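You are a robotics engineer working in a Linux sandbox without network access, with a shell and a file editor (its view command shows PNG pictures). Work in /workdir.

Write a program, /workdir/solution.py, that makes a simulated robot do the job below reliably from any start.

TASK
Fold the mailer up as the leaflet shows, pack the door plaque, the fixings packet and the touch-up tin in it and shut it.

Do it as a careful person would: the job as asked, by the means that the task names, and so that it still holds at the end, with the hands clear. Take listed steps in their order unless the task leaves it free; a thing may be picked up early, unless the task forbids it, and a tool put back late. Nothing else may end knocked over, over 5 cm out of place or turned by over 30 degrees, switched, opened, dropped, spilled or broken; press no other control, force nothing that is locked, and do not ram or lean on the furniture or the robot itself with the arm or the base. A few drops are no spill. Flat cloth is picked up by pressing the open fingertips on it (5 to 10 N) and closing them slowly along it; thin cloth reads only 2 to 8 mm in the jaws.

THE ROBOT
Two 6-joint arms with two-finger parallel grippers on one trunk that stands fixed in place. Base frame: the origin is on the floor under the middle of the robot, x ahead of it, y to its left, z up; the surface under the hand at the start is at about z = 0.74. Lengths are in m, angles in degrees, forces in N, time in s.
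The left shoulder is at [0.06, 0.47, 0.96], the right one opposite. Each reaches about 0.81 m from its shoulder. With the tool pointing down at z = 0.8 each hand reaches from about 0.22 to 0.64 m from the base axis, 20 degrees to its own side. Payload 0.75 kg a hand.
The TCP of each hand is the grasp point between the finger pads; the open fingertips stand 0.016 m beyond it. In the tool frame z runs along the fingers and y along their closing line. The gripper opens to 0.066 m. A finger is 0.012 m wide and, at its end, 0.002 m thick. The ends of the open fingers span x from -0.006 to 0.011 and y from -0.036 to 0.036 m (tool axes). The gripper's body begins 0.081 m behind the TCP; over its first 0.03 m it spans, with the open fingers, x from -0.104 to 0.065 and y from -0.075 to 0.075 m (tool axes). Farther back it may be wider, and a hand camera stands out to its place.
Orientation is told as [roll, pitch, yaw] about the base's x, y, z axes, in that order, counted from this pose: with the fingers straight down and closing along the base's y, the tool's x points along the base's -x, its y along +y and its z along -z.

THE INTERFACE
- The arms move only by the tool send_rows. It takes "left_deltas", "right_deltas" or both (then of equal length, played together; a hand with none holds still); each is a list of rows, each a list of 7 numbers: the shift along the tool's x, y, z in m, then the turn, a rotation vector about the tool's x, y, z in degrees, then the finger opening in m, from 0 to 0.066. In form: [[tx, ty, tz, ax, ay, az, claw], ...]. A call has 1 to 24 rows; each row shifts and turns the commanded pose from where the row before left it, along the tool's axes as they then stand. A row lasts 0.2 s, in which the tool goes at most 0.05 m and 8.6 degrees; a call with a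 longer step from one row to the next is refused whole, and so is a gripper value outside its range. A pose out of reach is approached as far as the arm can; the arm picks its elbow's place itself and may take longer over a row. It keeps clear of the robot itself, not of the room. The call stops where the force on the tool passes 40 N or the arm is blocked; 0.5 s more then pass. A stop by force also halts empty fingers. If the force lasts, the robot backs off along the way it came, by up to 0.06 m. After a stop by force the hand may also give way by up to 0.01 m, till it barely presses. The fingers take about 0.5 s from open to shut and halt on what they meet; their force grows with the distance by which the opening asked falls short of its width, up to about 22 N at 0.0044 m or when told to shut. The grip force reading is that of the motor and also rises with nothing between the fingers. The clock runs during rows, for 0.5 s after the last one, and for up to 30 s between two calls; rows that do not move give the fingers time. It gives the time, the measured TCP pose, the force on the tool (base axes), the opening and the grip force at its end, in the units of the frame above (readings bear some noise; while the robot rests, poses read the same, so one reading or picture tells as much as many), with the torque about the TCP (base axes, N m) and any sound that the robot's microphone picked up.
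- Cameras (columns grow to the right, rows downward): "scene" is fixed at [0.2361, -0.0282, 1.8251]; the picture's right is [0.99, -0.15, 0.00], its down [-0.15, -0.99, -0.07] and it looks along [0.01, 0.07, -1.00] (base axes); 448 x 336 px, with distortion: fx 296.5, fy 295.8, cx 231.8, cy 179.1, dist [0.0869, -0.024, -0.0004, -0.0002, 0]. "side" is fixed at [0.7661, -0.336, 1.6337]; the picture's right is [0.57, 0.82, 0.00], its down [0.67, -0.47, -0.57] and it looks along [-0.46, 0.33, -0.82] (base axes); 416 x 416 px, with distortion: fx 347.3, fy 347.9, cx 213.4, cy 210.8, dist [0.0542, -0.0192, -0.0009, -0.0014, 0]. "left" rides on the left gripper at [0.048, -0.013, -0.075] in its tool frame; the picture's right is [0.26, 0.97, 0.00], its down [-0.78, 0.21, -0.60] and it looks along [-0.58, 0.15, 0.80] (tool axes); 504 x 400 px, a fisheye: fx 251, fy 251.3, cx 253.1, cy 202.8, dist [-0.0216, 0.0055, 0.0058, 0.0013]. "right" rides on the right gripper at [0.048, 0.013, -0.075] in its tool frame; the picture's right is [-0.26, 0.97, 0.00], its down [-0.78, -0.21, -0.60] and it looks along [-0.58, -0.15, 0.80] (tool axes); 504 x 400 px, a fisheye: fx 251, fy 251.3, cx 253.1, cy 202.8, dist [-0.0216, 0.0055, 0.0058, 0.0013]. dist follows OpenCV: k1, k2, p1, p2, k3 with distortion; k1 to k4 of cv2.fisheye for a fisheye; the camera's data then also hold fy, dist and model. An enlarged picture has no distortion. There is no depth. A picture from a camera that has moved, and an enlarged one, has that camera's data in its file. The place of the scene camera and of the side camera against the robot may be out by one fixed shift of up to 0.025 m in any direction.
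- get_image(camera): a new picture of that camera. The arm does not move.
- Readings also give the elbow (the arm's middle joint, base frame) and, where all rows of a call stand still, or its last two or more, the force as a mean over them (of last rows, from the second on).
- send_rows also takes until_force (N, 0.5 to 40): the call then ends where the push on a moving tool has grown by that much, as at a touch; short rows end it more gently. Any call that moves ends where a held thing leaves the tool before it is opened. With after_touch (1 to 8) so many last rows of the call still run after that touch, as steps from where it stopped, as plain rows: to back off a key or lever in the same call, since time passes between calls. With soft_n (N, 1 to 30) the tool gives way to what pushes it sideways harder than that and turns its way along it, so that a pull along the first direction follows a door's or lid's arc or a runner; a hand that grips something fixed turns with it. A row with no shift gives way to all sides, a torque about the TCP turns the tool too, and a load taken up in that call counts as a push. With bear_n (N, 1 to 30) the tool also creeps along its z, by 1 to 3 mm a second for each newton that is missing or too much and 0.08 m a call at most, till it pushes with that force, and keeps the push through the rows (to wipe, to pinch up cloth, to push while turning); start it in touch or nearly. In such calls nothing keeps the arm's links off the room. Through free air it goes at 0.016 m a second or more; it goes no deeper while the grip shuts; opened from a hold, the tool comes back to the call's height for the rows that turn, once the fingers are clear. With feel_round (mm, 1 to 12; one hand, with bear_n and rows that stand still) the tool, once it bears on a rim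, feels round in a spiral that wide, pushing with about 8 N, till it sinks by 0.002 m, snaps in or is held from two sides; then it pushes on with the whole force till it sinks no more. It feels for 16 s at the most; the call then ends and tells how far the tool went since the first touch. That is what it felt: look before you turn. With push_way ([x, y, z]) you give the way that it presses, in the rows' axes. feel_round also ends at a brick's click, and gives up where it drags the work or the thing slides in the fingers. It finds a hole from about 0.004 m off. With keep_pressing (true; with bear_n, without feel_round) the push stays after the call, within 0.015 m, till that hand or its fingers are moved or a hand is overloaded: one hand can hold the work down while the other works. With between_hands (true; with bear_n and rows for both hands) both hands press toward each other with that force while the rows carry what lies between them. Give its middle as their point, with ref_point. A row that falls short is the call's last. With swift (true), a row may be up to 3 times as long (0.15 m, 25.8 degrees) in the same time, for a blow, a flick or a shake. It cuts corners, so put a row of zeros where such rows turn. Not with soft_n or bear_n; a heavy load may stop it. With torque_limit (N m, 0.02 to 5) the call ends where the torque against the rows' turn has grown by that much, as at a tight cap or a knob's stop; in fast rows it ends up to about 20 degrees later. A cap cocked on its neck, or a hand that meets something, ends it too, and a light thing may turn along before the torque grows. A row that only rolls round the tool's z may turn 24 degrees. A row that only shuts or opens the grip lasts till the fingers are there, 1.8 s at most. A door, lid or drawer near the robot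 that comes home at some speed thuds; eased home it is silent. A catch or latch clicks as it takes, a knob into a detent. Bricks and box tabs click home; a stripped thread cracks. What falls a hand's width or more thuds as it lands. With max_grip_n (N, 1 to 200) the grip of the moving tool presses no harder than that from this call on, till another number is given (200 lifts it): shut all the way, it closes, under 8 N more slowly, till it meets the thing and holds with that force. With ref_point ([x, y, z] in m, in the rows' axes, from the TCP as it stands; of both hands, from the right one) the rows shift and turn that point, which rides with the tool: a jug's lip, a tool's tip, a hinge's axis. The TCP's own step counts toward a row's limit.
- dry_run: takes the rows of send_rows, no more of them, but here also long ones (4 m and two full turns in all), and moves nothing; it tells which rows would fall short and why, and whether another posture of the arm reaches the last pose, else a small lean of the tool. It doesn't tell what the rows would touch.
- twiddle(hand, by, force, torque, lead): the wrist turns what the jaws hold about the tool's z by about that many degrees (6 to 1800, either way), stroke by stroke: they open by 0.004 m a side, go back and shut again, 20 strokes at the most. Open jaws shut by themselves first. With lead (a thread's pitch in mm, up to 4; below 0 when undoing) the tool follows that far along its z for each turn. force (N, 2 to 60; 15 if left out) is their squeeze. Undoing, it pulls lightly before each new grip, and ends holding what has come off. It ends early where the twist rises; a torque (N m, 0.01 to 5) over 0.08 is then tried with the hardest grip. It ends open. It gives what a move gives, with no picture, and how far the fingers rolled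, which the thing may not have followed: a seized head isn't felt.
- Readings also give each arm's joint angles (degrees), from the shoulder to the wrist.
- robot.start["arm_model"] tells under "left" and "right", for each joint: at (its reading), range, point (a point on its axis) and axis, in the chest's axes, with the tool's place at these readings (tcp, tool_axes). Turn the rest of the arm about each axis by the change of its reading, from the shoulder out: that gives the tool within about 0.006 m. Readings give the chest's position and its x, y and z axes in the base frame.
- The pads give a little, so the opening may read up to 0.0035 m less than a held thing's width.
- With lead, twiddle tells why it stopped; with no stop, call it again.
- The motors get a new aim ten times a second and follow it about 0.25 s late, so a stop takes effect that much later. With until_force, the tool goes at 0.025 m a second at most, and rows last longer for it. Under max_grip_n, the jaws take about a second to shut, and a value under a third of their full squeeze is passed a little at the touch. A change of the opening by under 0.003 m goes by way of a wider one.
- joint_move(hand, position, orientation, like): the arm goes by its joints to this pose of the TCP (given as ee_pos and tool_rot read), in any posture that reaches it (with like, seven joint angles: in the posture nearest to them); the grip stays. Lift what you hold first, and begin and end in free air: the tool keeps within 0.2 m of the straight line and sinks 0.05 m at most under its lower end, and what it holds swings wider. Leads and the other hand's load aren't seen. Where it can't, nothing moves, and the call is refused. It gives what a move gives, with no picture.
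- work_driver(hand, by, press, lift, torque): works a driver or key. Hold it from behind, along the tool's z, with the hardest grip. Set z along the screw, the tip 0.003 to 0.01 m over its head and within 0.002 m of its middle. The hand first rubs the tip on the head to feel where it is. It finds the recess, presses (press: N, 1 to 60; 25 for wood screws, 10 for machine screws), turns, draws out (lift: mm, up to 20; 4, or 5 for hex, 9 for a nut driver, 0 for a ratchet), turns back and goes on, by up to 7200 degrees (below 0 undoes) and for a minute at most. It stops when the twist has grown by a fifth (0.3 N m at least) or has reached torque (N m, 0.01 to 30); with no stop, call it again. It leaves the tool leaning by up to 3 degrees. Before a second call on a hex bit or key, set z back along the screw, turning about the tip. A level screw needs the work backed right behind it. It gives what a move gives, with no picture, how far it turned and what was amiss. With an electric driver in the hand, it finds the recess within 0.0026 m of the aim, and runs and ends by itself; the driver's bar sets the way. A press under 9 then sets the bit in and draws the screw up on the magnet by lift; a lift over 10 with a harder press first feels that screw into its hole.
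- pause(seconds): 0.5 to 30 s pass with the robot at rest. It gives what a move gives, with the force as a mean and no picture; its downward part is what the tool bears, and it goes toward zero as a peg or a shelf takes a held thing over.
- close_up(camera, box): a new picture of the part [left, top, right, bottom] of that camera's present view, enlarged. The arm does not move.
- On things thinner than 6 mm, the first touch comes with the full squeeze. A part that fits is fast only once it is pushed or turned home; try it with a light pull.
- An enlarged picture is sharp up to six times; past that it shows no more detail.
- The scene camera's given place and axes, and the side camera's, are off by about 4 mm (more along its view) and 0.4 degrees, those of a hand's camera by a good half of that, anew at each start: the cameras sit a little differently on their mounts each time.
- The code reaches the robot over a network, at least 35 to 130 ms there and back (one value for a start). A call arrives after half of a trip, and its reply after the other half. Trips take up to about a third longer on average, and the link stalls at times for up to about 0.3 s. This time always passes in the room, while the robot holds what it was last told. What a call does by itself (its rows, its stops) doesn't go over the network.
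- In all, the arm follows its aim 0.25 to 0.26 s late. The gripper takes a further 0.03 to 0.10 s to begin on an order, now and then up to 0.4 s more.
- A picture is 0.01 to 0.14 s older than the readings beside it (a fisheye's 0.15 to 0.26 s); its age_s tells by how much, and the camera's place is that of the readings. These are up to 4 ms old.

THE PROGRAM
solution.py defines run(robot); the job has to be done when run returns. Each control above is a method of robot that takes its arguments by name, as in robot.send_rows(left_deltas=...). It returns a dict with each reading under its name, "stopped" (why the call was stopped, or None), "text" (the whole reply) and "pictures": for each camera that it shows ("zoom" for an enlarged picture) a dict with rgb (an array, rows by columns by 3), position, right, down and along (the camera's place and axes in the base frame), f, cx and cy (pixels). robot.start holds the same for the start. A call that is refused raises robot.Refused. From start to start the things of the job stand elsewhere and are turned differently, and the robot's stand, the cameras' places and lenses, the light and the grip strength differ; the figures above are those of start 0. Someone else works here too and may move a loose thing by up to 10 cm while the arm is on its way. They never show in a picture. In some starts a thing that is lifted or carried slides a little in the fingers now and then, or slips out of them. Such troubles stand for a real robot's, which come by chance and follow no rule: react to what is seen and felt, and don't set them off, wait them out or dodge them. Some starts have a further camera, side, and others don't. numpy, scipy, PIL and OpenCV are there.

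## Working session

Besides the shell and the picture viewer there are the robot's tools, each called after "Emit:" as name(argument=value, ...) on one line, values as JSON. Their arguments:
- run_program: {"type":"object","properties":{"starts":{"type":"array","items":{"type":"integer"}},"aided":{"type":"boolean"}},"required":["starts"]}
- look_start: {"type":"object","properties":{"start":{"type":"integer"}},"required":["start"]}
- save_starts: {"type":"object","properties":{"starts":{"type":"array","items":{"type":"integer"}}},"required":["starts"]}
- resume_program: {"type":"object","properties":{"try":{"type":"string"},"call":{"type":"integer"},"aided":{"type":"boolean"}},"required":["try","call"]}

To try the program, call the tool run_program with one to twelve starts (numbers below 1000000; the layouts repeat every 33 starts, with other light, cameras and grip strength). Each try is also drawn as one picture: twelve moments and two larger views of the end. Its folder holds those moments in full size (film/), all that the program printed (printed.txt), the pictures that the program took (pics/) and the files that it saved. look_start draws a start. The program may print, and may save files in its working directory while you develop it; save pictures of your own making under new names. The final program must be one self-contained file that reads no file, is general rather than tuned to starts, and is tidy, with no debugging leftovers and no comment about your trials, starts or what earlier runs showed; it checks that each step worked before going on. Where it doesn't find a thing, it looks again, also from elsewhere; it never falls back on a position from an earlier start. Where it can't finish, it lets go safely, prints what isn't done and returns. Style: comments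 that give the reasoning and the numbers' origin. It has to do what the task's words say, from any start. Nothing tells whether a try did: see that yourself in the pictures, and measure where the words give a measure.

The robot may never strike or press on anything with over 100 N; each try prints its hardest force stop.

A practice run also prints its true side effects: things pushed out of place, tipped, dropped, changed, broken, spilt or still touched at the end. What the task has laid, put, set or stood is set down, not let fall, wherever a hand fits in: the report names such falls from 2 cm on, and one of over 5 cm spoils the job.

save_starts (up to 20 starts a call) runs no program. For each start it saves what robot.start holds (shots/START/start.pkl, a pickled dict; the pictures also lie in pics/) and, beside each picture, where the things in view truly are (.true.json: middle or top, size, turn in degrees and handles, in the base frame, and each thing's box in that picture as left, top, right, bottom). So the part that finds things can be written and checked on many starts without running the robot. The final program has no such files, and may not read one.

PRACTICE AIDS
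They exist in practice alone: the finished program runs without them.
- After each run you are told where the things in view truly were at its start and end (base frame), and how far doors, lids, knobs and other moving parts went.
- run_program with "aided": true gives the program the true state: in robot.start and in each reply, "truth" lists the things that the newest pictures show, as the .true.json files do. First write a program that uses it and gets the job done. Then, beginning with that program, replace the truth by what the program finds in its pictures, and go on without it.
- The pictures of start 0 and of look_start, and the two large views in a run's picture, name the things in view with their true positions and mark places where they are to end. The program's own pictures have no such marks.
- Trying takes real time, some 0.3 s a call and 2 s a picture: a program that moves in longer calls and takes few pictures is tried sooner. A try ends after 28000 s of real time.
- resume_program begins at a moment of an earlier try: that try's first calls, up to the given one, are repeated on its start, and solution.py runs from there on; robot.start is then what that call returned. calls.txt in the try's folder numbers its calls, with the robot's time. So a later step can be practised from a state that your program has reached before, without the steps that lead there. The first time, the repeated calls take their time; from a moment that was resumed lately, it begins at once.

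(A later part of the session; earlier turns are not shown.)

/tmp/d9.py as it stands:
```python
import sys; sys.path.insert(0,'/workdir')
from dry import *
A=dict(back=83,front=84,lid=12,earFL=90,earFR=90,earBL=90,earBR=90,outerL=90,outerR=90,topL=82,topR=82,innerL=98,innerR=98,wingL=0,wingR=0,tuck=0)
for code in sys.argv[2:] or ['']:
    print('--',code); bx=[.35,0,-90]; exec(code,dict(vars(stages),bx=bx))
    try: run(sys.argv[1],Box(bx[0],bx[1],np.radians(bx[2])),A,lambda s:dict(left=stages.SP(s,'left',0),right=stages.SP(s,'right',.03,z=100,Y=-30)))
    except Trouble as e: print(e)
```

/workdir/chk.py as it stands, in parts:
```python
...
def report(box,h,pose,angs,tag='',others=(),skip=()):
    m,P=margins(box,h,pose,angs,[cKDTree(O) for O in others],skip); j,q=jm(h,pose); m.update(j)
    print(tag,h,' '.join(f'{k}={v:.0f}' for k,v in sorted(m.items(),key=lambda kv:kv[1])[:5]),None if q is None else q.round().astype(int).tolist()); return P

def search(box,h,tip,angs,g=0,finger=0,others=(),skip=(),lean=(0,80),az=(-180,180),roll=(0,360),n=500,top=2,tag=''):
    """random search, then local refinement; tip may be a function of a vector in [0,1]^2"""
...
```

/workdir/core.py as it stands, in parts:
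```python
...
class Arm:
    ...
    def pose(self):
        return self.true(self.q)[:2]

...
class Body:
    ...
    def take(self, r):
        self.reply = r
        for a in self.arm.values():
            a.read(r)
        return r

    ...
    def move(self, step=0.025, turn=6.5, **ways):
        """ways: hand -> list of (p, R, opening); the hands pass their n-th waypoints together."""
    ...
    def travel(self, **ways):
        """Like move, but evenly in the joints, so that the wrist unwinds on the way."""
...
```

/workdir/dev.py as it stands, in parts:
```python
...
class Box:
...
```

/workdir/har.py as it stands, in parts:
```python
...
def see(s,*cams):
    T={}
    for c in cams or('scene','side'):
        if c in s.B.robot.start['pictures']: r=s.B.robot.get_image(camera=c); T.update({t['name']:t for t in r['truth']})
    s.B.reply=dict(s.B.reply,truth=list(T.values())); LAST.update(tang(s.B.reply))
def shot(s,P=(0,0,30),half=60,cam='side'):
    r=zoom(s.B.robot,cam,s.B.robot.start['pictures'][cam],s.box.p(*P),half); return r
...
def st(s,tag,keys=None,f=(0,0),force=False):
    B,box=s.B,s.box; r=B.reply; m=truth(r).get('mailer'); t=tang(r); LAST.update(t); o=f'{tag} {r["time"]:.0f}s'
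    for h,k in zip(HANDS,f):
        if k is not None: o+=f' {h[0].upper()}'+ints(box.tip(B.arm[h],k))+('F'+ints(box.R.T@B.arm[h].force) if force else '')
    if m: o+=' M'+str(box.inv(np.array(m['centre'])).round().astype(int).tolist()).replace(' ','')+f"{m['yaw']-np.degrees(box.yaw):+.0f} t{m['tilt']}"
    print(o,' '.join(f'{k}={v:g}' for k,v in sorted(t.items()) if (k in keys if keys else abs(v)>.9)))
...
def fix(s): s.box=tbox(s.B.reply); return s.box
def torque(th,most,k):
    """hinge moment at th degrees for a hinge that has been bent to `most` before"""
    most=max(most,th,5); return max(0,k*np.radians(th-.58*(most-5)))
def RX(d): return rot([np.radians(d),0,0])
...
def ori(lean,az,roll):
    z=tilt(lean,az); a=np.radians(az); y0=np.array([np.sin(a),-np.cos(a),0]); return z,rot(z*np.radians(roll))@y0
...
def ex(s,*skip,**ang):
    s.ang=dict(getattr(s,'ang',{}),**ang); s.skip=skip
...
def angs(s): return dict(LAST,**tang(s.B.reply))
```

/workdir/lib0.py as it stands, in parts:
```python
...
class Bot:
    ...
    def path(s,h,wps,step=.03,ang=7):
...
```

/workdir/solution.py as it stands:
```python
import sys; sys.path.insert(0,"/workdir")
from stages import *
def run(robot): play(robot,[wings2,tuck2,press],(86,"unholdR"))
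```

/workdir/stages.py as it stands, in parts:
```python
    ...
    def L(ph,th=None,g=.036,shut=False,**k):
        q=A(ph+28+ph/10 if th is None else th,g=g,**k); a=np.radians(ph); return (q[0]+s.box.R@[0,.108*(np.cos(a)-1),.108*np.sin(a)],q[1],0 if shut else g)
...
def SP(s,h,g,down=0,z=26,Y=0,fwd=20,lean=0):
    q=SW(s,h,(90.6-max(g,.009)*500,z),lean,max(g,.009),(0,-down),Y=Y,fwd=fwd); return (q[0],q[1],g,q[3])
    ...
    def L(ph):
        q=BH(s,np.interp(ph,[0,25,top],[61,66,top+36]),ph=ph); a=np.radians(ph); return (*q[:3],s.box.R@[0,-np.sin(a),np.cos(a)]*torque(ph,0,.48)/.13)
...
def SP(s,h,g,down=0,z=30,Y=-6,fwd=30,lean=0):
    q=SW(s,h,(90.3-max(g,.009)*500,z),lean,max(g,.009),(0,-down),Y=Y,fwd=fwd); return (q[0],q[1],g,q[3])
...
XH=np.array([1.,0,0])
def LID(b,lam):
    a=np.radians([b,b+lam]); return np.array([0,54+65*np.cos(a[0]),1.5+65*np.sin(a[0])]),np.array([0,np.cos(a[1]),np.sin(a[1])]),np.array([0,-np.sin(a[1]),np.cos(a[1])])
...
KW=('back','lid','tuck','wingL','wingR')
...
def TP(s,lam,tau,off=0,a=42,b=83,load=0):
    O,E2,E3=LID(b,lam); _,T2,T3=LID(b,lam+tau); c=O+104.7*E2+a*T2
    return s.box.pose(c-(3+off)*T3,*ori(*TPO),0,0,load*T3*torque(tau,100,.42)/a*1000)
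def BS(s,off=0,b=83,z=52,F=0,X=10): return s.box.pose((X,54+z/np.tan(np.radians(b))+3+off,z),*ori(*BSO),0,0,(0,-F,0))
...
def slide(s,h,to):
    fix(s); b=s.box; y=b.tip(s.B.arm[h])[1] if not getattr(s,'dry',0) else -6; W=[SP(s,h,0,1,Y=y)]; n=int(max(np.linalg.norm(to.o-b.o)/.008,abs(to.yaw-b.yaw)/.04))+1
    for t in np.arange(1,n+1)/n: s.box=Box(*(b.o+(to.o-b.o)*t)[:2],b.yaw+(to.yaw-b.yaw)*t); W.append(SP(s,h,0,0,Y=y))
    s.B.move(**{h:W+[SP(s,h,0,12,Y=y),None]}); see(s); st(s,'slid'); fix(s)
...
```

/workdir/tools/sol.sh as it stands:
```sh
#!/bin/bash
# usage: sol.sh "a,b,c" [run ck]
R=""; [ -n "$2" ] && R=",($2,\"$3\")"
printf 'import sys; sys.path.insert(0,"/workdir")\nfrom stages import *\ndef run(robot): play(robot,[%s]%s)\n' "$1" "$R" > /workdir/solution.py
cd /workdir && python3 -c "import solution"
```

```bash
cd /workdir; cat >> stages.py <<'EOF'
WGA=[25,-5]
def WG(s,h,b,lam,e1,r,e3,g,F=(0,0)):
    sx=SG[h]; O,E2,E3=LID(b,lam); E1=sx*XH; al,o=np.radians(WGA); ax=(E1*np.cos(al)+E2*np.sin(al))*np.cos(o)-E3*np.sin(o)
    return s.box.pose(O+(82+e1)*E1+r*E2+e3*E3,-ax,sx*E3,g,sx,F[0]*E1+F[1]*E3)
def wing(s,h,end=156):
    B=s.B; fix(s); n='wing'+h[0].upper(); p=lambda tag:st(s,tag,KW,force=True); mv=lambda W,**k:B.move(**{h:W},**k); l0,b=angs(s)['lid'],angs(s)['back']; r=60; A=lambda *a,d=0,**k:WG(s,h,b,l0+d,*a,**k)
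    def C(ph,load=1):
        a=np.radians(ph); f=load*torque(ph,0,.26)/.042*np.interp(ph,[100,130],[1,0]); rho=np.interp(ph,[100,140],[42,30]); e1=rho*np.cos(a)+1.5*np.sin(a); e3=rho*np.sin(a)-1.5*np.cos(a)
        return A(e1,r,e3,np.interp(ph,[100,135],[.058,(e3+2)/1000]),F=(-f*np.sin(a),f*np.cos(a)*.5),d=np.interp(ph,[0,40,100],[2,8,3]))
    B.travel(**{h:[s.box.pose((SG[h]*200,20,150),*ori(55,90-SG[h]*85,90*SG[h]-90 if 0 else 0),.04),A(100,r+10,-18,.04)]}); mv([A(45,r,-18,.04)],free=True); p('behind'); ex(s,n,'lid')
    mv([C(a) for a in np.linspace(10,120,13)]); p(120)
    mv([C(a) for a in(130,140,150,end)]+[None]*2); p('shut'); B.take(B.robot.pause(seconds=2))
    mv([C(a,0) for a in(150,135,120,105,90)]+[A(35,r+10,42,.05),A(90,r+15,25,.05)]); ex(s,**{n:90,'lid':l0+3}); see(s); p('rest'); fix(s)
def tuck2(s):
    B=s.B; fix(s); p=lambda tag:st(s,tag,KW+('front',),force=True); l0,b,t0=[angs(s)[k] for k in('lid','back','tuck')]; A=lambda *a,**k:TP(s,*a,b=b,**k)
    B.travel(left=[s.box.pose((-110,-50,230),*ori(33,215,45)),A(l0,t0,30)],right=[BS(s,25,z=90,X=130)]); ex(s,'tuck','back'); B.move(left=[None,A(l0,t0,6)],right=[BS(s,15),BS(s,1)],free=True); p('ready'); ex(s,*s.skip,lid=30)
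    B.move(left=[A(l,t0+(l-l0)/4,load=.3) for l in np.linspace(l0,45,8)]); see(s); p(45); ex(s,*s.skip,lid=60); t0+=(45-l0)/4
    T=[(50,t0+12,1,0),(54,80,1,1),(56,88,1,3),(58,98,1,5),(61,104,1,6)]
    B.move(left=[A(l,t,load=u) for l,t,u,f in T]+[None],right=[BS(s,F=f) for l,t,u,f in T]+[None]); see(s); p('bent'); shot(s,(0,0,70),110); ex(s,*s.skip,lid=70)
    B.move(left=[A(l,104,load=1) for l in(64,67,70,73,76)]+[None]); see(s); p('entered'); shot(s,(0,0,70),110)
    B.move(left=[A(77,97,load=.5),A(77,90,10),A(70,80,30)],right=[BS(s,F=3),BS(s,3),BS(s,30,z=80)]); see(s); p('free'); fix(s); ex(s,'lid',lid=75,tuck=95)
EOF
python3 /tmp/d9.py tuck1,wingR,holdR,unholdL,wingL,unholdR,tuck2,press "bx[:]=[.364,0,-89]"
```

```text
-- bx[:]=[.364,0,-89]
tuck1:387 n=25 RwingR=0@11 Rforce=1@12
tuck1:388 n=10 RwingR=0@0
wing:399 n=13 Rforce=5@10
hold:348 n=12 RouterR=0@5 RtopR=0@5 RinnerR=0@5 RearFR=0@5 Rforce=3@11 Rfront=4@5
unhold:350 n=7 LouterL=0@0 LtopL=0@0 LinnerL=0@0 LearFL=0@0 Lfront=4@1
unhold:350 n=10 RouterR=0@0 RtopR=0@0 RinnerR=0@0 RearFR=0@0 Rfront=4@0
tuck2:404 n=39 Lforce=-7@38 RwingR=0@7 Rlid=0@14 Rforce=3@27
tuck2:404 n=7 Lforce=-7@0 Rforce=-3@5 Rlid=0@4 RwingR=0@4 RearBR=4@6
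tuck2:405 n=8 Lforce=-3@0
tuck2:407 n=7 Rforce=-7@5 Rlid=0@0 RwingR=3@1 RearBR=3@1
tuck2:408 n=6 Lstand=-3@4
tuck2:409 n=6 Lstand=-11@2 Rforce=-8@5 Rlid=0@0 RwingR=3@0 RearBR=3@0
press:327 n=14 Lforce=-0@10
press:327 n=12 Ltuck=0@2
press:328 n=7 Ltuck=0@0
```

```bash
cd /workdir; tools/sol.sh wingR,holdR,unholdL,wingL,unholdR,tuck2,press 86 tuck1
```

```text
(no output)
```

Emit:
resume_program(try="086_start27", call=183, aided=true)

```text
start 27: the program ran to its end; ended at 369 s after 56 calls; force stops 0; side effects: none; picture: runs/088_start27/film.png
truly, at the start (base frame, m): mailer middle [0.324, -0.002, 0.741], turned -87.0 degrees; door plaque middle [0.3, 0.336, 0.748], turned 127.0 degrees; mailer inside top [0.328, -0.002, 0.743], turned -87.0 degrees; fixings packet middle [0.381, -0.291, 0.748], turned 132.0 degrees; touch-up tin middle [0.486, -0.314, 0.748], turned -162.0 degrees; mailer left back ear middle [0.403, 0.116, 0.741], turned to 0.0 degrees (shut 90.0, open 0.0); mailer left lid wing middle [0.49, 0.112, 0.741], turned to 0.0 degrees (shut 90.0, open 0.0); mailer left outer wall middle [0.317, 0.124, 0.741], turned to -0.0 degrees (shut 90.0, open 0.0); mailer left wall top middle [0.316, 0.16, 0.741], turned to 0.0 degrees (shut 90.0, open 0.0); mailer back wall middle [0.41, 0.002, 0.741], turned to -0.0 degrees (shut 90.0, open 0.0); mailer left inner wall middle [0.314, 0.195, 0.741], turned to 0.0 degrees (shut 90.0, open 0.0); mailer lid middle [0.495, 0.006, 0.741], turned to -0.0 degrees (shut 90.0, open 0.0); mailer left front ear middle [0.233, 0.107, 0.741], turned to -0.0 degrees (shut 90.0, open 0.0); mailer tuck flap middle [0.576, 0.011, 0.741], turned to -0.0 degrees (shut 90.0, open 0.0);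 mailer front wall middle [0.238, -0.006, 0.741], turned to 0.0 degrees (shut 90.0, open 0.0); mailer right back ear middle [0.414, -0.111, 0.741], turned to 0.0 degrees (shut 90.0, open 0.0)
truly, at the end (base frame, m): mailer middle [0.305, 0.023, 0.741], turned -101.0 degrees; door plaque middle [0.3, 0.336, 0.748], turned 127.0 degrees; mailer inside top [0.309, 0.022, 0.743], turned -101.0 degrees; fixings packet middle [0.399, -0.248, 0.748], turned 119.0 degrees; touch-up tin middle [0.486, -0.314, 0.748], turned -162.0 degrees; mailer tuck flap middle [0.36, 0.012, 0.926], turned to 63.4 degrees (shut 90.0, open 0.0); mailer lid middle [0.375, 0.009, 0.858], turned to -1.9 degrees (shut 90.0, open 0.0); mailer right lid wing middle [0.336, -0.068, 0.862], turned to 86.6 degrees (shut 90.0, open 0.0); mailer left lid wing middle [0.368, 0.095, 0.862], turned to 87.7 degrees (shut 90.0, open 0.0); mailer back wall middle [0.363, 0.011, 0.774], turned to 82.6 degrees (shut 90.0, open 0.0); mailer right wall top middle [0.288, -0.066, 0.807], turned to 78.8 degrees (shut 90.0, open 0.0); mailer left wall top middle [0.323, 0.111, 0.807], turned to 80.0 degrees (shut 90.0, open 0.0); mailer front wall middle [0.249, 0.034, 0.774], turned to 84.3 degrees (shut 90.0, open 0.0); mailer right inner wall middle [0.289, -0.062, 0.776], turned to 100.5 degrees (shut 90.0, open 0.0); mailer left inner wall middle [0.322, 0.107, 0.776], turned to 99.3 degrees (shut 90.0, open 0.0); mailer right front ear middle [0.255, -0.06, 0.775], turned to 89.4 degrees (shut 90.0, open 0.0)
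truly, parts that move: mailer left back ear turns from 90 (shut) to 0 (open) degrees: 0 at the start, 0 to 89.9 on the way, 89.4 at the end; mailer left lid wing turns from 90 (shut) to 0 (open) degrees: 0 at the start, 0 to 155.1 on the way, 87.7 at the end; mailer left outer wall turns from 90 (shut) to 0 (open) degrees: -0 at the start, -0 to 90.3 on the way, 89.6 at the end; mailer left wall top turns from 90 (shut) to 0 (open) degrees: 0 at the start, 0 to 81 on the way, 80 at the end; mailer back wall turns from 90 (shut) to 0 (open) degrees: -0 at the start, -0 to 82.8 on the way, 82.6 at the end; mailer left inner wall turns from 90 (shut) to 0 (open) degrees: 0 at the start, 0 to 100.4 on the way, 99.3 at the end; mailer lid turns from 90 (shut) to 0 (open) degrees: -0 at the start, -47.4 to 12.7 on the way, -1.9 at the end; mailer left front ear turns from 90 (shut) to 0 (open) degrees: -0 at the start, -0 to 89.9 on the way, 89.4 at the end
M[1,-1,2]-0 t0 back=82.5 lid=-19.9 wingL=0.2 wingR=7.6
120 282s L[-89,5,29]F[-1,1,20] R[64,79,130]F[9,-11,5] M[0,-1,3]-0 t1 back=82.6 lid=-20.1 tuck=43.9 wingL=0.2 wingR=119.6
shut 284s L[-89,5,29]F[-2,0,21] R[56,85,126]F[9,-11,5] M[0,-1,3]-0 t1 back=82.6 lid=-20.7 tuck=44.2 wingL=0.2 wingR=154.6
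rest 289s L[-89,5,29]F[-1,0,22] R[171,97,135]F[1,-14,4] M[0,-1,2]-0 t0 back=82.6 lid=-22.1 wingL=0.2 wingR=87.1
== wingR call 192
holds 299s L[-89,6,29] R[88,-4,34] M[0,0,1]+0 t0 back=82.6 earBR=89.5 earFL=89.5 earFR=89.5 front=84.4 innerL=99.4 innerR=101.3 outerL=89.7 outerR=89.9 topL=81 topR=79
== holdR call 195
free 302s L[-90,-45,100] R[88,-4,34] M[0,0,2]+0 t0 earBR=89.5 earFL=89.4 earFR=89.5 front=84.4 innerL=99.3 innerR=101 outerL=89.6 outerR=89.8 topL=80 topR=79.3 wingR=87
== unholdL call 198
behind 311s L[-127,123,98]F[-5,-15,6] R[88,-5,34]F[-5,1,23] M[0,0,2]+0 t0 back=82.6 lid=-22.1 wingL=0.2 wingR=87
120 314s L[-64,80,125]F[-10,-13,6] R[89,-4,34]F[4,-1,22] M[0,0,5]+0 t2 lid=-22.3 tuck=44.3 wingL=118.9 wingR=87
shut 317s L[-55,86,121]F[-4,-5,3] R[89,-4,34]F[4,-2,22] M[1,0,5]+0 t2 lid=-23.6 tuck=44.4 wingL=155 wingR=87
rest 322s L[-171,99,132]F[-1,-15,4] R[89,-4,34]F[3,-2,22] M[1,0,3]+0 t1 back=82.7 lid=-23.5 wingL=88.1 wingR=87
== wingL call 207
free 325s L[-173,98,132] R[90,-47,103] M[-2,2,1]-0 t0 back=82.7 earBR=89.4 earFR=89.4 front=84.3 innerR=100.5 lid=-23.4 outerR=89.6 topL=80 topR=78.8 wingL=88 wingR=86.9
== unholdR call 210
ready 337s L[2,114,198]F[20,17,2] R[7,64,57]F[-9,16,-10] M[-21,-25,1]-4 t0 back=82.7 lid=-21.8 tuck=45.7 wingL=87.7 wingR=86.7
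45 340s L[-2,-44,147]F[-1,-1,9] R[7,63,58]F[-8,15,-10] M[-21,-66,2]-11 t0 back=82.7 front=84.3 lid=12.7 tuck=129 wingL=87.7 wingR=86.7
bent 342s L[-8,-31,87]F[-11,-6,4] R[4,47,48]F[3,-5,6] M[-22,-67,6]-11 t4 back=82.6 front=84.3 lid=1.6 tuck=83.1 wingL=87.7 wingR=86.7
entered 344s L[-8,-32,63]F[4,1,7] R[4,46,48]F[2,-3,4] M[-21,-66,7]-11 t6 back=82.6 front=84.3 lid=1.6 tuck=105.9 wingR=86.7
free 346s L[-1,-83,100]F[15,5,-8] R[8,94,82]F[9,-16,5] M[-18,-64,1]-10 t0 back=82.6 front=84.3 lid=2.2 tuck=70.8 wingR=86.7
== tuck2 call 227
pressed 352s L[-9,-29,49]F[2,3,5] R[-2,162,82]F[2,-3,4] M[0,1,1]-0 t0 back=82.6 front=84.3 lid=-1.7
free 358s L[1,-8,146]F[0,-1,-10] R[-2,162,81]F[2,-4,4] M[-1,1,1]-0 t0 back=82.6 front=84.3 lid=-1.9 tuck=63.4 wingL=87.7 wingR=86.6
later 369s L[2,-6,152]F[4,3,-6] R[-2,162,80]F[4,-6,3] M[-1,1,1]-0 t0 back=82.6 front=84.3 lid=-1.9 tuck=63.4 wingL=87.7 wingR=86.6
== press call 239
```

```bash
cd /workdir; cat >> stages.py <<'EOF'
def wing(s,h,end=156):
    B=s.B; fix(s); n='wing'+h[0].upper(); p=lambda tag:st(s,tag,KW,force=True); mv=lambda W,**k:B.move(**{h:W},**k); l0,b=angs(s)['lid'],angs(s)['back']; r=60; A=lambda *a,d=0,**k:WG(s,h,b,l0+d,*a,**k)
    def C(ph,load=1,d=None,down=0):
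        a=np.radians(ph); f=load*torque(ph,0,.26)/.042*np.interp(ph,[100,130],[1,0]); rho=np.interp(ph,[100,140],[42,30]); e1=rho*np.cos(a)+1.5*np.sin(a); e3=rho*np.sin(a)-1.5*np.cos(a)
        q=A(e1,r,e3,np.interp(ph,[100,135],[.058,(e3+2)/1000]),F=(-f*np.sin(a),f*np.cos(a)*.5),d=np.interp(ph,[0,40,100],[2,8,3]) if d is None else d); return (*q[:3],q[3]-[0,0,down])
    B.travel(**{h:[s.box.pose((SG[h]*200,20,150),*ori(55,90-SG[h]*85,0),.04),A(100,r+10,-18,.04)]}); mv([A(45,r,-18,.04)],free=True); p('behind'); ex(s,n,'lid')
    mv([C(a) for a in np.linspace(10,120,13)]); p(120)
    mv([C(a) for a in(130,140,150,end)]+[None]*2); p('shut'); d=3
    if h=='left':
        P=lambda *a,**k:SP(s,'right',*a,**k); B.move(right=[P(0,0),P(.025),None,P(.025,z=100,Y=-45),s.box.pose((150,-60,170),*ori(25,300,90),.03)]); p('free')
        mv([C(end,d=l-l0,down=4) for l in np.linspace(l0+3,55,12)]+[None]*6); see(s); p('forward'); d=30-l0
        mv([C(end,d=l-l0,down=2) for l in(48,41,35,30)]); ex(s,*s.skip,lid=30)
    else: B.take(B.robot.pause(seconds=2))
    mv([C(a,0,d) for a in(150,135,120,105,90)]+[A(35,r+10,42,.05,d=d),A(90,r+15,25,.05,d=d)]); ex(s,**{n:90,'lid':l0+d}); see(s); p('rest'); fix(s)
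CMU=[20]
def CG(s,lam,tau,pitch,off=0,a=40,b=83,load=0,g=.054):
    """near finger on the tuck"""
    O,E2,E3=LID(b,lam); _,T2,T3=LID(b,lam+tau); Q=RX(pitch)@rot([0,np.radians(CMU[0]),0])
    return s.box.pose(O+104.7*E2+a*T2-(2+off)*T3,-Q[:,2],CMU[1]*Q[:,1],g,-CMU[1],load*T3*torque(tau,100,.42)/a*1000)
def CL(s,lam,pitch,g,F=0,b=83,off=0):
    O,E2,E3=LID(b,lam); Q=RX(pitch)@rot([0,np.radians(CMU[0]),0])
    return s.box.pose(O+66*E2-(2+off)*E3,-Q[:,2],CMU[1]*Q[:,1],g,CMU[1],F*E3)
CMU=[20,1]; BSO=[58,165,0]
def BS(s,off=0,b=83,z=48,F=0,X=-5): return s.box.pose((X,54+z/np.tan(np.radians(b))+3+off,z),*ori(*BSO),0,0,(0,-F,0))
def tuck2(s):
    B=s.B; fix(s); p=lambda tag:st(s,tag,KW+('front',),f=(0,-CMU[1]),force=True); l0,b,t0=[angs(s)[k] for k in('lid','back','tuck')]; A=lambda *a,**k:CG(s,*a,b=b,**k); L=lambda *a,**k:CL(s,*a,b=b,**k)
    B.travel(left=[s.box.pose((-170,90,130),*ori(*BSO)),BS(s,22,z=70,X=-40)],right=[None or s.box.pose((110,-60,230),*ori(25,330,90),.054),A(l0,t0,5,30)]); ex(s,'tuck','back'); B.move(right=[None,A(l0,t0,5,6)],left=[BS(s,15),BS(s,1)],free=True); p('ready'); ex(s,*s.skip,'lid')
    T=[(l0,t0,5,.2,0),((l0+45)/2,t0+5,5,.3,0),(45,t0+10,5,.5,0),(50,t0+22,7,1,0),(54,80,10,1,1),(56,90,12,1,3),(58,100,14,1,5),(60,107,16,1,6)]
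    B.move(right=[A(l,t,w,load=u) for l,t,w,u,f in T]+[None],left=[BS(s,F=f) for l,t,w,u,f in T]+[None]); see(s); p('bent'); shot(s,(0,0,70),110); ex(s,*s.skip,lid=70)
    B.move(right=[A(l,107,l-44,load=1) for l in(63,66,69,72,75)]+[None]); see(s); p('entered'); shot(s,(0,0,70),110)
    B.move(right=[L(77,25,.062,5),L(82,15,.066,7),L(88,8,.066,9),L(94,2,.066,11),L(99,0,.066,13),None,None],left=[BS(s,F=3),BS(s,F=1),BS(s,2),BS(s,10)]); see(s); p('pressed'); ex(s,*s.skip,lid=95,tuck=90)
    B.take(B.robot.pause(seconds=3)); B.move(right=[L(97,0,.066),L(97,0,.066,off=20),L(97,0,.066,off=80)],left=[BS(s,22,z=70,X=-40),s.box.pose((-170,90,130),*ori(*BSO))]); see(s); p('free')
    B.take(B.robot.pause(seconds=20)); see(s); p('later'); shot(s,(0,0,50),80)
EOF
python3 /tmp/d9.py tuck1,wingR,holdR,unholdL,wingL,tuck2 "bx[:]=[.364,0,-89]" "bx[:]=[.364,0,-89];CMU[1]=-1"
```

```text
-- bx[:]=[.364,0,-89]
tuck1:387 n=25 RwingR=0@11 Rforce=1@12
tuck1:388 n=10 RwingR=0@0
wing:416 n=13 Rforce=5@10
hold:348 n=12 RouterR=0@5 RtopR=0@5 RinnerR=0@5 RearFR=0@5 Rforce=3@11 Rfront=4@5
unhold:350 n=7 LouterL=0@0 LtopL=0@0 LinnerL=0@0 LearFL=0@0 Lfront=4@1
wing:419 n=20 RouterR=0@0 RtopR=0@0 RinnerR=0@0 RearFR=0@0 Rfront=4@0
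the left hand cannot reach [0.39 0.07 0.87] [  38.   29.  119.  130.   45. -181.]
-- bx[:]=[.364,0,-89];CMU[1]=-1
tuck1:387 n=25 RwingR=0@11 Rforce=1@12
tuck1:388 n=10 RwingR=0@0
wing:416 n=13 Rforce=5@10
hold:348 n=12 RouterR=0@5 RtopR=0@5 RinnerR=0@5 RearFR=0@5 Rforce=3@11 Rfront=4@5
unhold:350 n=7 LouterL=0@0 LtopL=0@0 LinnerL=0@0 LearFL=0@0 Lfront=4@1
wing:419 n=20 RouterR=0@0 RtopR=0@0 RinnerR=0@0 RearFR=0@0 Rfront=4@0
the left hand cannot reach [0.39 0.07 0.87] [  38.   29.  119.  130.   45. -181.]
```

```bash
cd /workdir; sed -i 's/return s.box.pose(O+(82+e1)\*E1+r\*E2+e3\*E3,-ax,sx\*E3,g,sx,F\[0\]\*E1+F\[1\]\*E3)/return s.box.pose(O+(82+e1)*E1+r*E2+e3*E3,-ax,-sx*E3,g,-sx,F[0]*E1+F[1]*E3)/; s/s.box.pose((SG\[h\]\*200,20,150),\*ori(55,90-SG\[h\]\*85,0),.04),A(100/s.box.pose((SG[h]*200,20,150),*ori(55,90-SG[h]*85,0),.04),A(100/' stages.py
python3 /tmp/d9.py tuck1,wingR,holdR,unholdL,wingL,tuck2 "bx[:]=[.364,0,-89]" "bx[:]=[.364,0,-89];CMU[1]=-1"
```

```text
-- bx[:]=[.364,0,-89]
tuck1:387 n=25 RwingR=0@11 Rforce=1@12
tuck1:388 n=10 RwingR=0@0
wing:416 n=13 Rforce=5@10
hold:348 n=12 RouterR=0@5 RtopR=0@5 RinnerR=0@5 RearFR=0@5 Rforce=3@11 Rfront=4@5
unhold:350 n=7 LouterL=0@0 LtopL=0@0 LinnerL=0@0 LearFL=0@0 Lfront=4@1
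wing:419 n=20 RouterR=0@0 RtopR=0@0 RinnerR=0@0 RearFR=0@0 Rfront=4@0
tuck2:436 n=24 Rforce=-3@23 Lforce=3@23
tuck2:436 n=3 Rforce=-3@0 LwingL=0@1 Llid=0@2 Lforce=1@1
tuck2:438 n=10 Lforce=-3@8 LwingL=0@0 Rforce=2@1
the right hand cannot reach [ 0.34 -0.01  0.84] [ 64.  30.  98. -35.  24. 177.]
-- bx[:]=[.364,0,-89];CMU[1]=-1
tuck1:387 n=25 RwingR=0@11 Rforce=1@12
tuck1:388 n=10 RwingR=0@0
wing:416 n=13 Rforce=5@10
hold:348 n=12 RouterR=0@5 RtopR=0@5 RinnerR=0@5 RearFR=0@5 Rforce=3@11 Rfront=4@5
unhold:350 n=7 LouterL=0@0 LtopL=0@0 LinnerL=0@0 LearFL=0@0 Lfront=4@1
wing:419 n=20 RouterR=0@0 RtopR=0@0 RinnerR=0@0 RearFR=0@0 Rfront=4@0
tuck2:436 n=32 Rforce=-4@31 Lforce=3@31
tuck2:436 n=3 Rforce=-4@0 LwingL=0@1 Llid=0@2 Lforce=1@1
tuck2:438 n=10 Lforce=-3@8 LwingL=0@0 Rforce=1@1
tuck2:440 n=12 Lforce=-3@0 Rforce=0@9 LwingL=2@0
tuck2:441 n=14 Lforce=2@0 Rforce=3@0
```

```bash
cd /workdir; cat > /tmp/s1.py <<'EOF'
import sys; sys.path.insert(0,'/workdir')
from chk import *
A=dict(back=83,front=84,lid=30,earFL=90,earFR=90,earBL=90,earBR=90,outerL=90,outerR=90,topL=82,topR=82,innerL=98,innerR=98,wingL=88,wingR=88,tuck=45)
for bx in([.364,0,-89],[.364,0.0,-75]):
    b=Box(bx[0],bx[1],np.radians(bx[2]))
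    search(b,'left',(-5,63,48),[A,dict(A,lid=20)],lean=(20,75),az=(90,180),top=3,n=300)
EOF
python3 /tmp/s1.py
```

```text
 left [-5, 63, 48] ori(47, 173, 182): back=0 lid=0 wingL=0 force=5 [38, 46, 83, 66, 42, 73]
 left [-5, 63, 48] ori(48, 168, 268): back=0 lid=0 wingL=0 force=2 [37, 49, 78, 64, 49, -15]
 left [-5, 63, 48] ori(41, 180, 57): back=0 lid=0 tuck=0 wingL=0 [42, 43, 85, 56, 35, -147]
 left [-5, 63, 48] ori(54, 147, 215): back=0 lid=0 force=2 wingL=15 [34, 52, 77, 68, 58, 28]
 left [-5, 63, 48] ori(53, 147, 218): back=0 lid=0 force=2 wingL=15 [34, 51, 77, 66, 57, 26]
 left [-5, 63, 48] ori(47, 173, 181): back=0 lid=0 wingL=0 force=9 [40, 41, 96, 82, 30, 68]
```

```bash
cd /workdir; cat > /tmp/s1.py <<'EOF'
import sys; sys.path.insert(0,'/workdir')
from chk import *
A=dict(back=83,front=84,lid=30,earFL=90,earFR=90,earBL=90,earBR=90,outerL=90,outerR=90,topL=82,topR=82,innerL=98,innerR=98,wingL=88,wingR=88,tuck=45)
for bx in([.364,0,-89],[.364,0.0,-75]):
    b=Box(bx[0],bx[1],np.radians(bx[2]))
    for o in((55,145,215),(55,145,270),(55,145,180),(55,135,270),(60,150,270),(65,150,270),(50,140,90),(60,150,90),(60,150,0)):
        report(b,'left',b.pose((-5,66,52),*ori(*o)),[A],str(o))
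EOF
python3 /tmp/s1.py
```

```text
(55, 145, 215) left force=-23 back=0 lid=1 shoulder=4 elbow=16 [34, 64, 51, 58, 76, 34]
(55, 145, 270) left force=-24 lid=3 back=4 shoulder=4 wingL=4 [34, 64, 50, 57, 76, -20]
(55, 145, 180) left force=-21 lid=1 back=2 shoulder=5 wingL=13 [34, 63, 52, 58, 76, 69]
(55, 135, 270) left force=-127 shoulder=-20 elbow=-10 lid=10 back=10 [34, 76, 25, 54, 91, -15]
(60, 150, 270) left force=-13 wingL=1 back=2 lid=2 shoulder=8 [33, 62, 58, 65, 72, -25]
(65, 150, 270) left force=-14 back=4 lid=4 shoulder=4 wingL=6 [32, 64, 57, 70, 75, -28]
(50, 140, 90) left shoulder=-66 elbow=-58 force=-32 roll=-6 lid=3 [35, 99, -23, 51, 102, -171]
(60, 150, 90) left force=-10 back=0 lid=1 shoulder=11 roll=11 [33, 61, 61, 65, 72, 154]
(60, 150, 0) left force=-12 back=0 lid=0 wingL=9 shoulder=10 [33, 61, 60, 65, 72, -115]
(55, 145, 215) left back=0 force=0 lid=1 table=21 wingL=22 [33, 53, 75, 67, 60, 28]
(55, 145, 270) left force=0 lid=3 back=4 wingL=4 shoulder=27 [33, 53, 74, 66, 60, -26]
(55, 145, 180) left force=1 lid=1 back=2 wingL=13 table=16 [33, 52, 75, 67, 60, 63]
(55, 135, 270) left force=-9 lid=10 back=10 shoulder=16 wingL=17 [33, 58, 62, 60, 71, -24]
(60, 150, 270) left wingL=1 back=2 lid=2 force=3 topL=23 [33, 52, 80, 76, 58, -33]
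(65, 150, 270) left force=3 back=4 lid=4 wingL=6 table=17 [32, 54, 80, 82, 61, -38]
(50, 140, 90) left force=-2 lid=3 back=3 roll=7 wingL=22 [34, 53, 71, 58, 63, 158]
(60, 150, 90) left back=0 lid=1 force=4 wingL=17 roll=19 [33, 51, 82, 77, 58, 146]
(60, 150, 0) left back=0 lid=0 force=4 wingL=9 outerL=20 [33, 51, 81, 77, 58, -123]
```

```bash
cd /workdir; cat >> stages.py <<'EOF'
W3=[.355,0,-68]; CMU=[20,-1]; BSO=[55,138,250]
def slideR(s): slide(s,'right',Box(W3[0],W3[1],np.radians(W3[2])))
def BS(s,off=0,b=83,z=52,F=0,X=-5): return s.box.pose((X,54+z/np.tan(np.radians(b))+4+off,z),*ori(*BSO),0,0,(0,-F,0))
EOF
python3 /tmp/d9.py tuck1,wingR,holdR,unholdL,slideR,wingL,tuck2 "bx[:]=[.364,0,-89]" "bx[:]=[.364,0,-89];W3[:]=[.355,0,-60]" "bx[:]=[.364,0,-89];W3[:]=[.35,-.02,-60];CMU[0]=10" | grep -v "^tuck1\|^hold\|^unhold"
```

```text
-- bx[:]=[.364,0,-89]
wing:416 n=13 Rforce=5@10
slide:377 n=19 Rfront=0@0 RouterR=0@0 RtopR=0@0 RinnerR=0@0 RearFR=0@0
wing:415 n=54 Lstand=-8@15
wing:419 n=20 RouterR=0@0 RtopR=0@0 RinnerR=0@0 RearFR=0@0 Rfront=4@4
the left hand cannot reach [0.36 0.08 0.86] [ 53.  25. 131. 180.  45. -27.]
-- bx[:]=[.364,0,-89];W3[:]=[.355,0,-60]
wing:416 n=13 Rforce=5@10
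slide:377 n=22 Rfront=0@0 RouterR=0@0 RtopR=0@0 RinnerR=0@0 RearFR=0@0
wing:415 n=56 Lstand=-21@10
wing:419 n=20 RouterR=0@0 RtopR=0@0 RinnerR=0@0 RearFR=0@0 Rfront=4@4
the left hand cannot reach [0.36 0.09 0.87] [ 51.  22. 131. 178.  38.  -6.]
-- bx[:]=[.364,0,-89];W3[:]=[.35,-.02,-60];CMU[0]=10
wing:416 n=13 Rforce=5@10
slide:377 n=22 Rfront=0@0 RinnerR=0@5 RtopR=0@6 RearFR=0@7 RouterR=0@8
wing:415 n=57 Lstand=-25@9
wing:419 n=20 RouterR=0@0 RtopR=0@0 RinnerR=0@0 RearFR=0@0 Rfront=4@4
the left hand cannot reach [0.36 0.07 0.87] [ 54.  23. 128. 182.  36.  -8.]
```

```bash
cd /workdir; python3 /tmp/d9.py tuck1,wingR,holdR,unholdL,slideR,wingL,tuck2 "bx[:]=[.364,0,-89];W3[:]=[.355,0.02,-82]" "bx[:]=[.364,0,-89];W3[:]=[.355,0.02,-82];WGA[0]=8" "bx[:]=[.364,0,-89];W3[:]=[.36,0.01,-72];WGA[0]=0"  | grep -v "^tuck1\|^hold\|^unhold"
```

```text
-- bx[:]=[.364,0,-89];W3[:]=[.355,0.02,-82]
wing:416 n=13 Rforce=5@10
slide:377 n=13 RouterR=0@0 RtopR=0@0 RinnerR=0@0 RearFR=0@0 Rforce=3@11 Rfront=3@5
wing:419 n=20 RouterR=0@0 RtopR=0@0 RinnerR=0@0 RearFR=0@0 Rfront=4@4 Rforce=5@0
tuck2:436 n=27 Rforce=-8@26 Lforce=-4@26
tuck2:436 n=3 Lforce=-9@1 Rforce=-8@0
tuck2:438 n=10 Lforce=-12@8 Rforce=-2@1
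tuck2:440 n=12 Lforce=-11@0 Rforce=-1@9
tuck2:441 n=14 Lforce=-7@0 Rforce=2@0
-- bx[:]=[.364,0,-89];W3[:]=[.355,0.02,-82];WGA[0]=8
slide:377 n=13 RouterR=0@0 RtopR=0@0 RinnerR=0@0 RearFR=0@0 Rforce=3@11 Rfront=3@5
wing:419 n=20 RouterR=0@0 RtopR=0@0 RinnerR=0@0 RearFR=0@0 Rfront=4@4 Rforce=5@0
wing:420 n=19 LtopL=5@12 LouterL=5@12
tuck2:436 n=26 Rforce=-8@25 Lforce=-4@25
tuck2:436 n=3 Lforce=-9@1 Rforce=-8@0
tuck2:438 n=10 Lforce=-12@8 Rforce=-2@1
tuck2:440 n=12 Lforce=-11@0 Rforce=-1@9
tuck2:441 n=14 Lforce=-7@0 Rforce=2@0
-- bx[:]=[.364,0,-89];W3[:]=[.36,0.01,-72];WGA[0]=0
wing:415 n=42 Rtable=3@41
wing:415 n=3 Rtable=-6@2
wing:416 n=13 Rtable=2@0
slide:377 n=17 Rfront=0@0 RouterR=0@0 RtopR=0@0 RinnerR=0@0 RearFR=0@0
wing:415 n=3 Ltable=-4@2
wing:416 n=13 Ltable=3@0
wing:419 n=20 RouterR=0@0 RtopR=0@0 RinnerR=0@0 RearFR=0@0 Rfront=4@4
wing:420 n=19 Ltable=-3@11 LouterL=0@12 LtopL=1@12 LinnerL=5@12
wing:421 n=6 Ltable=-3@1 LtopL=3@0 LouterL=4@0
wing:423 n=10 Ltable=-2@4
tuck2:436 n=24 Rforce=-10@23 Lforce=3@23
tuck2:436 n=3 Rforce=-10@0 Lforce=-0@1
tuck2:438 n=10 Lforce=-4@8 Rforce=-2@1
tuck2:440 n=12 Lforce=-4@0 Rforce=-1@9
tuck2:441 n=14 Lforce=1@0 Rforce=2@0
```

```bash
cd /workdir; cat >> stages.py <<'EOF'
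W3=[.345,0,-120]; CMU=[-15,-1]; BSO=[55,42,110]; WGA=[25,-5]
def wing(s,h,end=156):
    B=s.B; fix(s); n='wing'+h[0].upper(); p=lambda tag:st(s,tag,KW,force=True); mv=lambda W,**k:B.move(**{h:W},**k); l0,b=angs(s)['lid'],angs(s)['back']; r=60; A=lambda *a,d=0,**k:WG(s,h,b,l0+d,*a,**k)
    def C(ph,load=1,d=None,down=0):
        a=np.radians(ph); f=load*torque(ph,0,.26)/.042*np.interp(ph,[100,130],[1,0]); rho=np.interp(ph,[100,140],[42,30]); e1=rho*np.cos(a)+1.5*np.sin(a); e3=rho*np.sin(a)-1.5*np.cos(a)
        q=A(e1,r,e3,np.interp(ph,[100,135],[.058,(e3+2)/1000]),F=(-f*np.sin(a),f*np.cos(a)*.5),d=np.interp(ph,[0,40,100],[2,8,3]) if d is None else d); return (*q[:3],q[3]-[0,0,down])
    B.travel(**{h:[s.box.pose((SG[h]*200,20,150),*ori(55,90-SG[h]*85,0),.04),A(100,r+10,-18,.04)]}); mv([A(45,r,-18,.04)],free=True); p('behind'); ex(s,n,'lid')
    mv([C(a) for a in np.linspace(10,120,13)]); p(120)
    mv([C(a) for a in(130,140,150,end)]+[None]*2); p('shut'); d=3
    if h=='left':
        P=lambda *a,**k:SP(s,'right',*a,**k); B.move(right=[P(0,0),P(.025),None,P(.025,z=100,Y=-45),s.box.pose((190,-60,170),*ori(25,330,90),.03)]); p('free')
        mv([C(end,d=l-l0,down=3) for l in np.linspace(l0+3,20,7)]); b0=s.box; to=Box(W3[0],W3[1],np.radians(W3[2])); W=[]
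        for t in np.arange(1,11)/10: s.box=Box(*(b0.o+(to.o-b0.o)*t)[:2],b0.yaw+(to.yaw-b0.yaw)*t); W.append(C(end,d=20-l0,down=0))
        mv(W); p('turned')
        mv([C(end,d=l-l0,down=4) for l in np.linspace(25,55,6)]+[None]*6); see(s); p('forward'); d=30-l0
        mv([C(end,d=l-l0,down=2) for l in(48,41,35,30)]); ex(s,*s.skip,lid=30)
    else: B.take(B.robot.pause(seconds=2))
    mv([C(a,0,d) for a in(150,135,120,105,90)]+[A(35,r+10,42,.05,d=d),A(90,r+15,25,.05,d=d)]); ex(s,**{n:90,'lid':l0+d}); see(s); p('rest'); fix(s)
def BS(s,off=0,b=83,z=52,F=0,X=5): return s.box.pose((X,54+z/np.tan(np.radians(b))+4+off,z),*ori(*BSO),0,0,(0,-F,0))
def tuck2(s):
    B=s.B; fix(s); p=lambda tag:st(s,tag,KW+('front',),f=(-CMU[1],0),force=True); l0,b,t0=[angs(s)[k] for k in('lid','back','tuck')]; A=lambda *a,**k:CG(s,*a,b=b,**k); L=lambda *a,**k:CL(s,*a,b=b,**k)
    away=s.box.pose((150,130,130),*ori(*BSO))
    B.travel(right=[away,BS(s,22,z=70,X=40)],left=[s.box.pose((-150,-20,220),*ori(35,200,60),.054),A(l0,t0,5,30)]); ex(s,'tuck','back'); B.move(left=[None,A(l0,t0,5,6)],right=[BS(s,15),BS(s,1)],free=True); p('ready'); ex(s,*s.skip,'lid')
    T=[(l0,t0,5,.2,0),((l0+45)/2,t0+5,5,.3,0),(45,t0+10,5,.5,0),(50,t0+22,7,1,0),(54,80,10,1,1),(56,90,12,1,3),(58,100,14,1,5),(60,107,16,1,6)]
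    B.move(left=[A(l,t,w,load=u) for l,t,w,u,f in T]+[None],right=[BS(s,F=f) for l,t,w,u,f in T]+[None]); see(s); p('bent'); shot(s,(0,0,70),110); ex(s,*s.skip,lid=70)
    B.move(left=[A(l,107,l-44,load=1) for l in(63,66,69,72,75)]+[None]); see(s); p('entered'); shot(s,(0,0,70),110)
    B.move(left=[L(77,25,.062,5),L(82,15,.066,7),L(88,8,.066,9),L(94,2,.066,11),L(99,0,.066,13),None,None],right=[BS(s,F=3),BS(s,F=1),BS(s,2),BS(s,10)]); see(s); p('pressed'); ex(s,*s.skip,lid=95,tuck=90)
    B.take(B.robot.pause(seconds=3)); B.move(left=[L(97,0,.066),L(97,0,.066,off=20),L(97,0,.066,off=80)],right=[BS(s,22,z=70,X=40),away]); see(s); p('free')
    B.take(B.robot.pause(seconds=20)); see(s); p('later'); shot(s,(0,0,50),80)
EOF
python3 /tmp/d9.py tuck1,wingR,holdR,unholdL,wingL,tuck2 "bx[:]=[.364,0,-89]" "bx[:]=[.364,0,-89];CMU[1]=1;BSO[2]=270" "bx[:]=[.364,0,-89];W3[:]=[.33,0,-120];CMU[:]=[-25,1];BSO[2]=180"  | grep -v "^tuck1\|^hold\|^unhold"
```

```text
-- bx[:]=[.364,0,-89]
wing:453 n=13 Rforce=5@10
wing:456 n=17 RouterR=0@0 RtopR=0@0 RinnerR=0@0 RearFR=0@0 Rfront=4@0
wing:459 n=10 Lforce=4@9
tuck2:468 n=54 Lforce=-11@53
tuck2:468 n=3 Lforce=-11@0
tuck2:470 n=10 Lforce=-4@0 Rforce=3@8
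tuck2:472 n=12 Lforce=-1@9 Rforce=3@0
tuck2:473 n=14 Lforce=2@0
-- bx[:]=[.364,0,-89];CMU[1]=1;BSO[2]=270
wing:453 n=13 Rforce=5@10
wing:456 n=17 RouterR=0@0 RtopR=0@0 RinnerR=0@0 RearFR=0@0 Rfront=4@0
wing:459 n=10 Lforce=4@9
tuck2:468 n=32 Lforce=-12@31
tuck2:468 n=3 Lforce=-12@0 Rlid=4@2
tuck2:470 n=10 Lforce=-6@0 Rforce=3@8
tuck2:472 n=12 Lforce=-1@9 Rforce=4@0
tuck2:473 n=14 Lforce=2@0
-- bx[:]=[.364,0,-89];W3[:]=[.33,0,-120];CMU[:]=[-25,1];BSO[2]=180
wing:453 n=13 Rforce=5@10
wing:456 n=17 RouterR=0@0 RtopR=0@0 RinnerR=0@0 RearFR=0@0 Rfront=4@0
tuck2:468 n=30 Lforce=-4@29
tuck2:468 n=3 Lforce=-4@0 Rlid=3@2
tuck2:470 n=10 Lforce=2@1 Rforce=4@8
tuck2:472 n=12 Lforce=1@9 Rforce=4@0
tuck2:473 n=14 Lforce=4@0
```

```bash
cd /workdir; echo 'W3[:]=[.33,0,-120];CMU[:]=[-30,1];BSO[2]=180' >> stages.py; tools/sol.sh wingL,tuck2 88 unholdL
```

```text
(no output)
```

Emit:
resume_program(try="088_start27", call=198, aided=true)

```text
start 27: the program ran to its end; ended at 389 s after 38 calls; force stops 0; side effects: none; picture: runs/089_start27/film.png
truly, at the start (base frame, m): mailer middle [0.324, -0.002, 0.741], turned -87.0 degrees; door plaque middle [0.3, 0.336, 0.748], turned 127.0 degrees; mailer inside top [0.328, -0.002, 0.743], turned -87.0 degrees; fixings packet middle [0.381, -0.291, 0.748], turned 132.0 degrees; touch-up tin middle [0.486, -0.314, 0.748], turned -162.0 degrees; mailer left back ear middle [0.403, 0.116, 0.741], turned to 0.0 degrees (shut 90.0, open 0.0); mailer left lid wing middle [0.49, 0.112, 0.741], turned to 0.0 degrees (shut 90.0, open 0.0); mailer left outer wall middle [0.317, 0.124, 0.741], turned to -0.0 degrees (shut 90.0, open 0.0); mailer left wall top middle [0.316, 0.16, 0.741], turned to 0.0 degrees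 (shut 90.0, open 0.0); mailer back wall middle [0.41, 0.002, 0.741], turned to -0.0 degrees (shut 90.0, open 0.0); mailer left inner wall middle [0.314, 0.195, 0.741], turned to 0.0 degrees (shut 90.0, open 0.0); mailer lid middle [0.495, 0.006, 0.741], turned to -0.0 degrees (shut 90.0, open 0.0); mailer left front ear middle [0.233, 0.107, 0.741], turned to -0.0 degrees (shut 90.0, open 0.0); mailer tuck flap middle [0.576, 0.011, 0.741], turned to -0.0 degrees (shut 90.0, open 0.0); mailer front wall middle [0.238, -0.006, 0.741], turned to 0.0 degrees (shut 90.0, open 0.0); mailer right back ear middle [0.414, -0.111, 0.741], turned to 0.0 degrees (shut 90.0, open 0.0)
truly, at the end (base frame, m): mailer middle [0.212, 0.092, 0.795], turned -99.0 degrees; door plaque middle [0.3, 0.336, 0.748], turned 127.0 degrees; mailer inside top [0.214, 0.092, 0.791], turned -99.0 degrees; fixings packet middle [0.399, -0.248, 0.748], turned 119.0 degrees; touch-up tin middle [0.486, -0.314, 0.748], turned -162.0 degrees; mailer right front ear middle [0.227, -0.001, 0.834], turned to 89.6 degrees (shut 90.0, open 0.0); mailer right wall top middle [0.263, -0.007, 0.804], turned to 77.9 degrees (shut 90.0, open 0.0); mailer front wall middle [0.236, 0.089, 0.857], turned to 82.4 degrees (shut 90.0, open 0.0); mailer right inner wall middle [0.233, 0.002, 0.8], turned to 101.3 degrees (shut 90.0, open 0.0); mailer right outer wall middle [0.23, -0.005, 0.8], turned to 89.6 degrees (shut 90.0, open 0.0); mailer right lid wing middle [0.319, -0.007, 0.773], turned to 89.0 degrees (shut 90.0, open 0.0); mailer right back ear middle [0.237, -0.002, 0.765], turned to 89.8 degrees (shut 90.0, open 0.0); mailer tuck flap middle [0.393, 0.065, 0.786], turned to 67.8 degrees (shut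 90.0, open 0.0); mailer lid middle [0.335, 0.073, 0.75], turned to 8.9 degrees (shut 90.0, open 0.0); mailer back wall middle [0.252, 0.086, 0.741], turned to 82.0 degrees (shut 90.0, open 0.0); mailer left front ear middle [0.255, 0.177, 0.834], turned to 89.7 degrees (shut 90.0, open 0.0)
truly, parts that move: mailer left back ear turns from 90 (shut) to 0 (open) degrees: 0 at the start, 0 to 89.5 on the way, 89.4 at the end; mailer left lid wing turns from 90 (shut) to 0 (open) degrees: 0 at the start, 0 to 167.1 on the way, 97 at the end; mailer left outer wall turns from 90 (shut) to 0 (open) degrees: -0 at the start, -0 to 90 on the way, 89.6 at the end; mailer left wall top turns from 90 (shut) to 0 (open) degrees: 0 at the start, 0 to 81 on the way, 79.9 at the end; mailer back wall turns from 90 (shut) to 0 (open) degrees: -0 at the start, -0 to 82.7 on the way, 82 at the end; mailer left inner wall turns from 90 (shut) to 0 (open) degrees: 0 at the start, 0 to 99.6 on the way, 99.3 at the end; mailer lid turns from 90 (shut) to 0 (open) degrees: -0 at the start, -22.4 to 35.1 on the way, 8.9 at the end; mailer left front ear turns from 90 (shut) to 0 (open) degrees: -0 at the start, -0 to 89.7 on the way, 89.7 at the end
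behind 316s L[-126,124,97]F[-5,-14,6] R[88,-5,34]F[-1,0,23] M[0,0,2]+0 t0 back=82.6 lid=-22.1 wingL=0.2 wingR=89.5
120 320s L[-66,80,125]F[-9,-13,6] R[90,-5,34]F[2,-1,22] M[0,0,5]+0 t2 lid=-21.2 tuck=44.4 wingL=116.4 wingR=89.4
shut 322s L[-56,85,122]F[-7,-12,5] R[90,-5,34]F[3,-1,23] M[1,0,4]-1 t2 lid=-22.4 tuck=44.5 wingL=152.9 wingR=89.4
free 326s L[-54,85,122]F[-5,-11,4] R[189,-62,172]F[-9,8,-2] M[2,2,4]+0 t2 back=82.7 lid=-21.2 tuck=44.5 wingL=153 wingR=89.4
turned 332s L[-54,43,125]F[0,-15,5] R[178,70,172]F[-9,1,-3] M[27,11,6]+22 t4 back=82.7 lid=-5.6 tuck=44.5 wingL=153.9 wingR=89.4
forward 335s L[-53,13,102]F[0,4,8] R[178,70,172]F[-7,2,-4] M[28,-12,1]+21 t0 back=82.7 lid=19 tuck=44.7 wingL=167 wingR=89.3
rest 340s L[-171,32,137]F[4,-14,4] R[178,70,172]F[-6,1,-3] M[27,-2,1]+16 t0 tuck=44.7 wingL=97.4 wingR=89.3
== wingL call 214
ready 352s L[1,11,198]F[14,18,1] R[3,65,56]F[-12,11,-9] M[0,-1,1]-1 t0 back=82.6 lid=2.3 tuck=44.7 wingL=97.3 wingR=89.3
bent 355s L[9,-25,127]F[0,-7,26] R[10,76,51]F[0,17,0] M[9,-6,19]+1 t20 back=82.6 front=84.3 lid=35 tuck=115.5 wingL=97.2 wingR=89.3
entered 357s L[2,-13,108]F[-5,13,27] R[4,47,48]F[-3,2,-1] M[-58,-76,47]-26 t59 back=82.6 front=91.2 lid=23.5 tuck=101 wingL=97 wingR=89.1
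pressed 360s L[-8,-35,85]F[-7,9,26] R[2,73,55]F[10,-9,5] M[-66,-100,53]-20 t74 back=82 front=88.8 lid=15 tuck=115.5 wingL=97 wingR=89.1
free 368s L[-2,-69,147]F[-1,-1,-9] R[148,128,132]F[-8,10,-7] M[-84,-128,55]+5 t82 back=82 front=82.4 lid=8.9 tuck=67.8 wingR=89
later 388s L[0,-68,155]F[3,5,-4] R[149,127,134]F[-2,4,-4] M[-84,-128,55]+5 t82 back=82 front=82.4 lid=8.9 tuck=67.8 wingR=89
== tuck2 call 236
```

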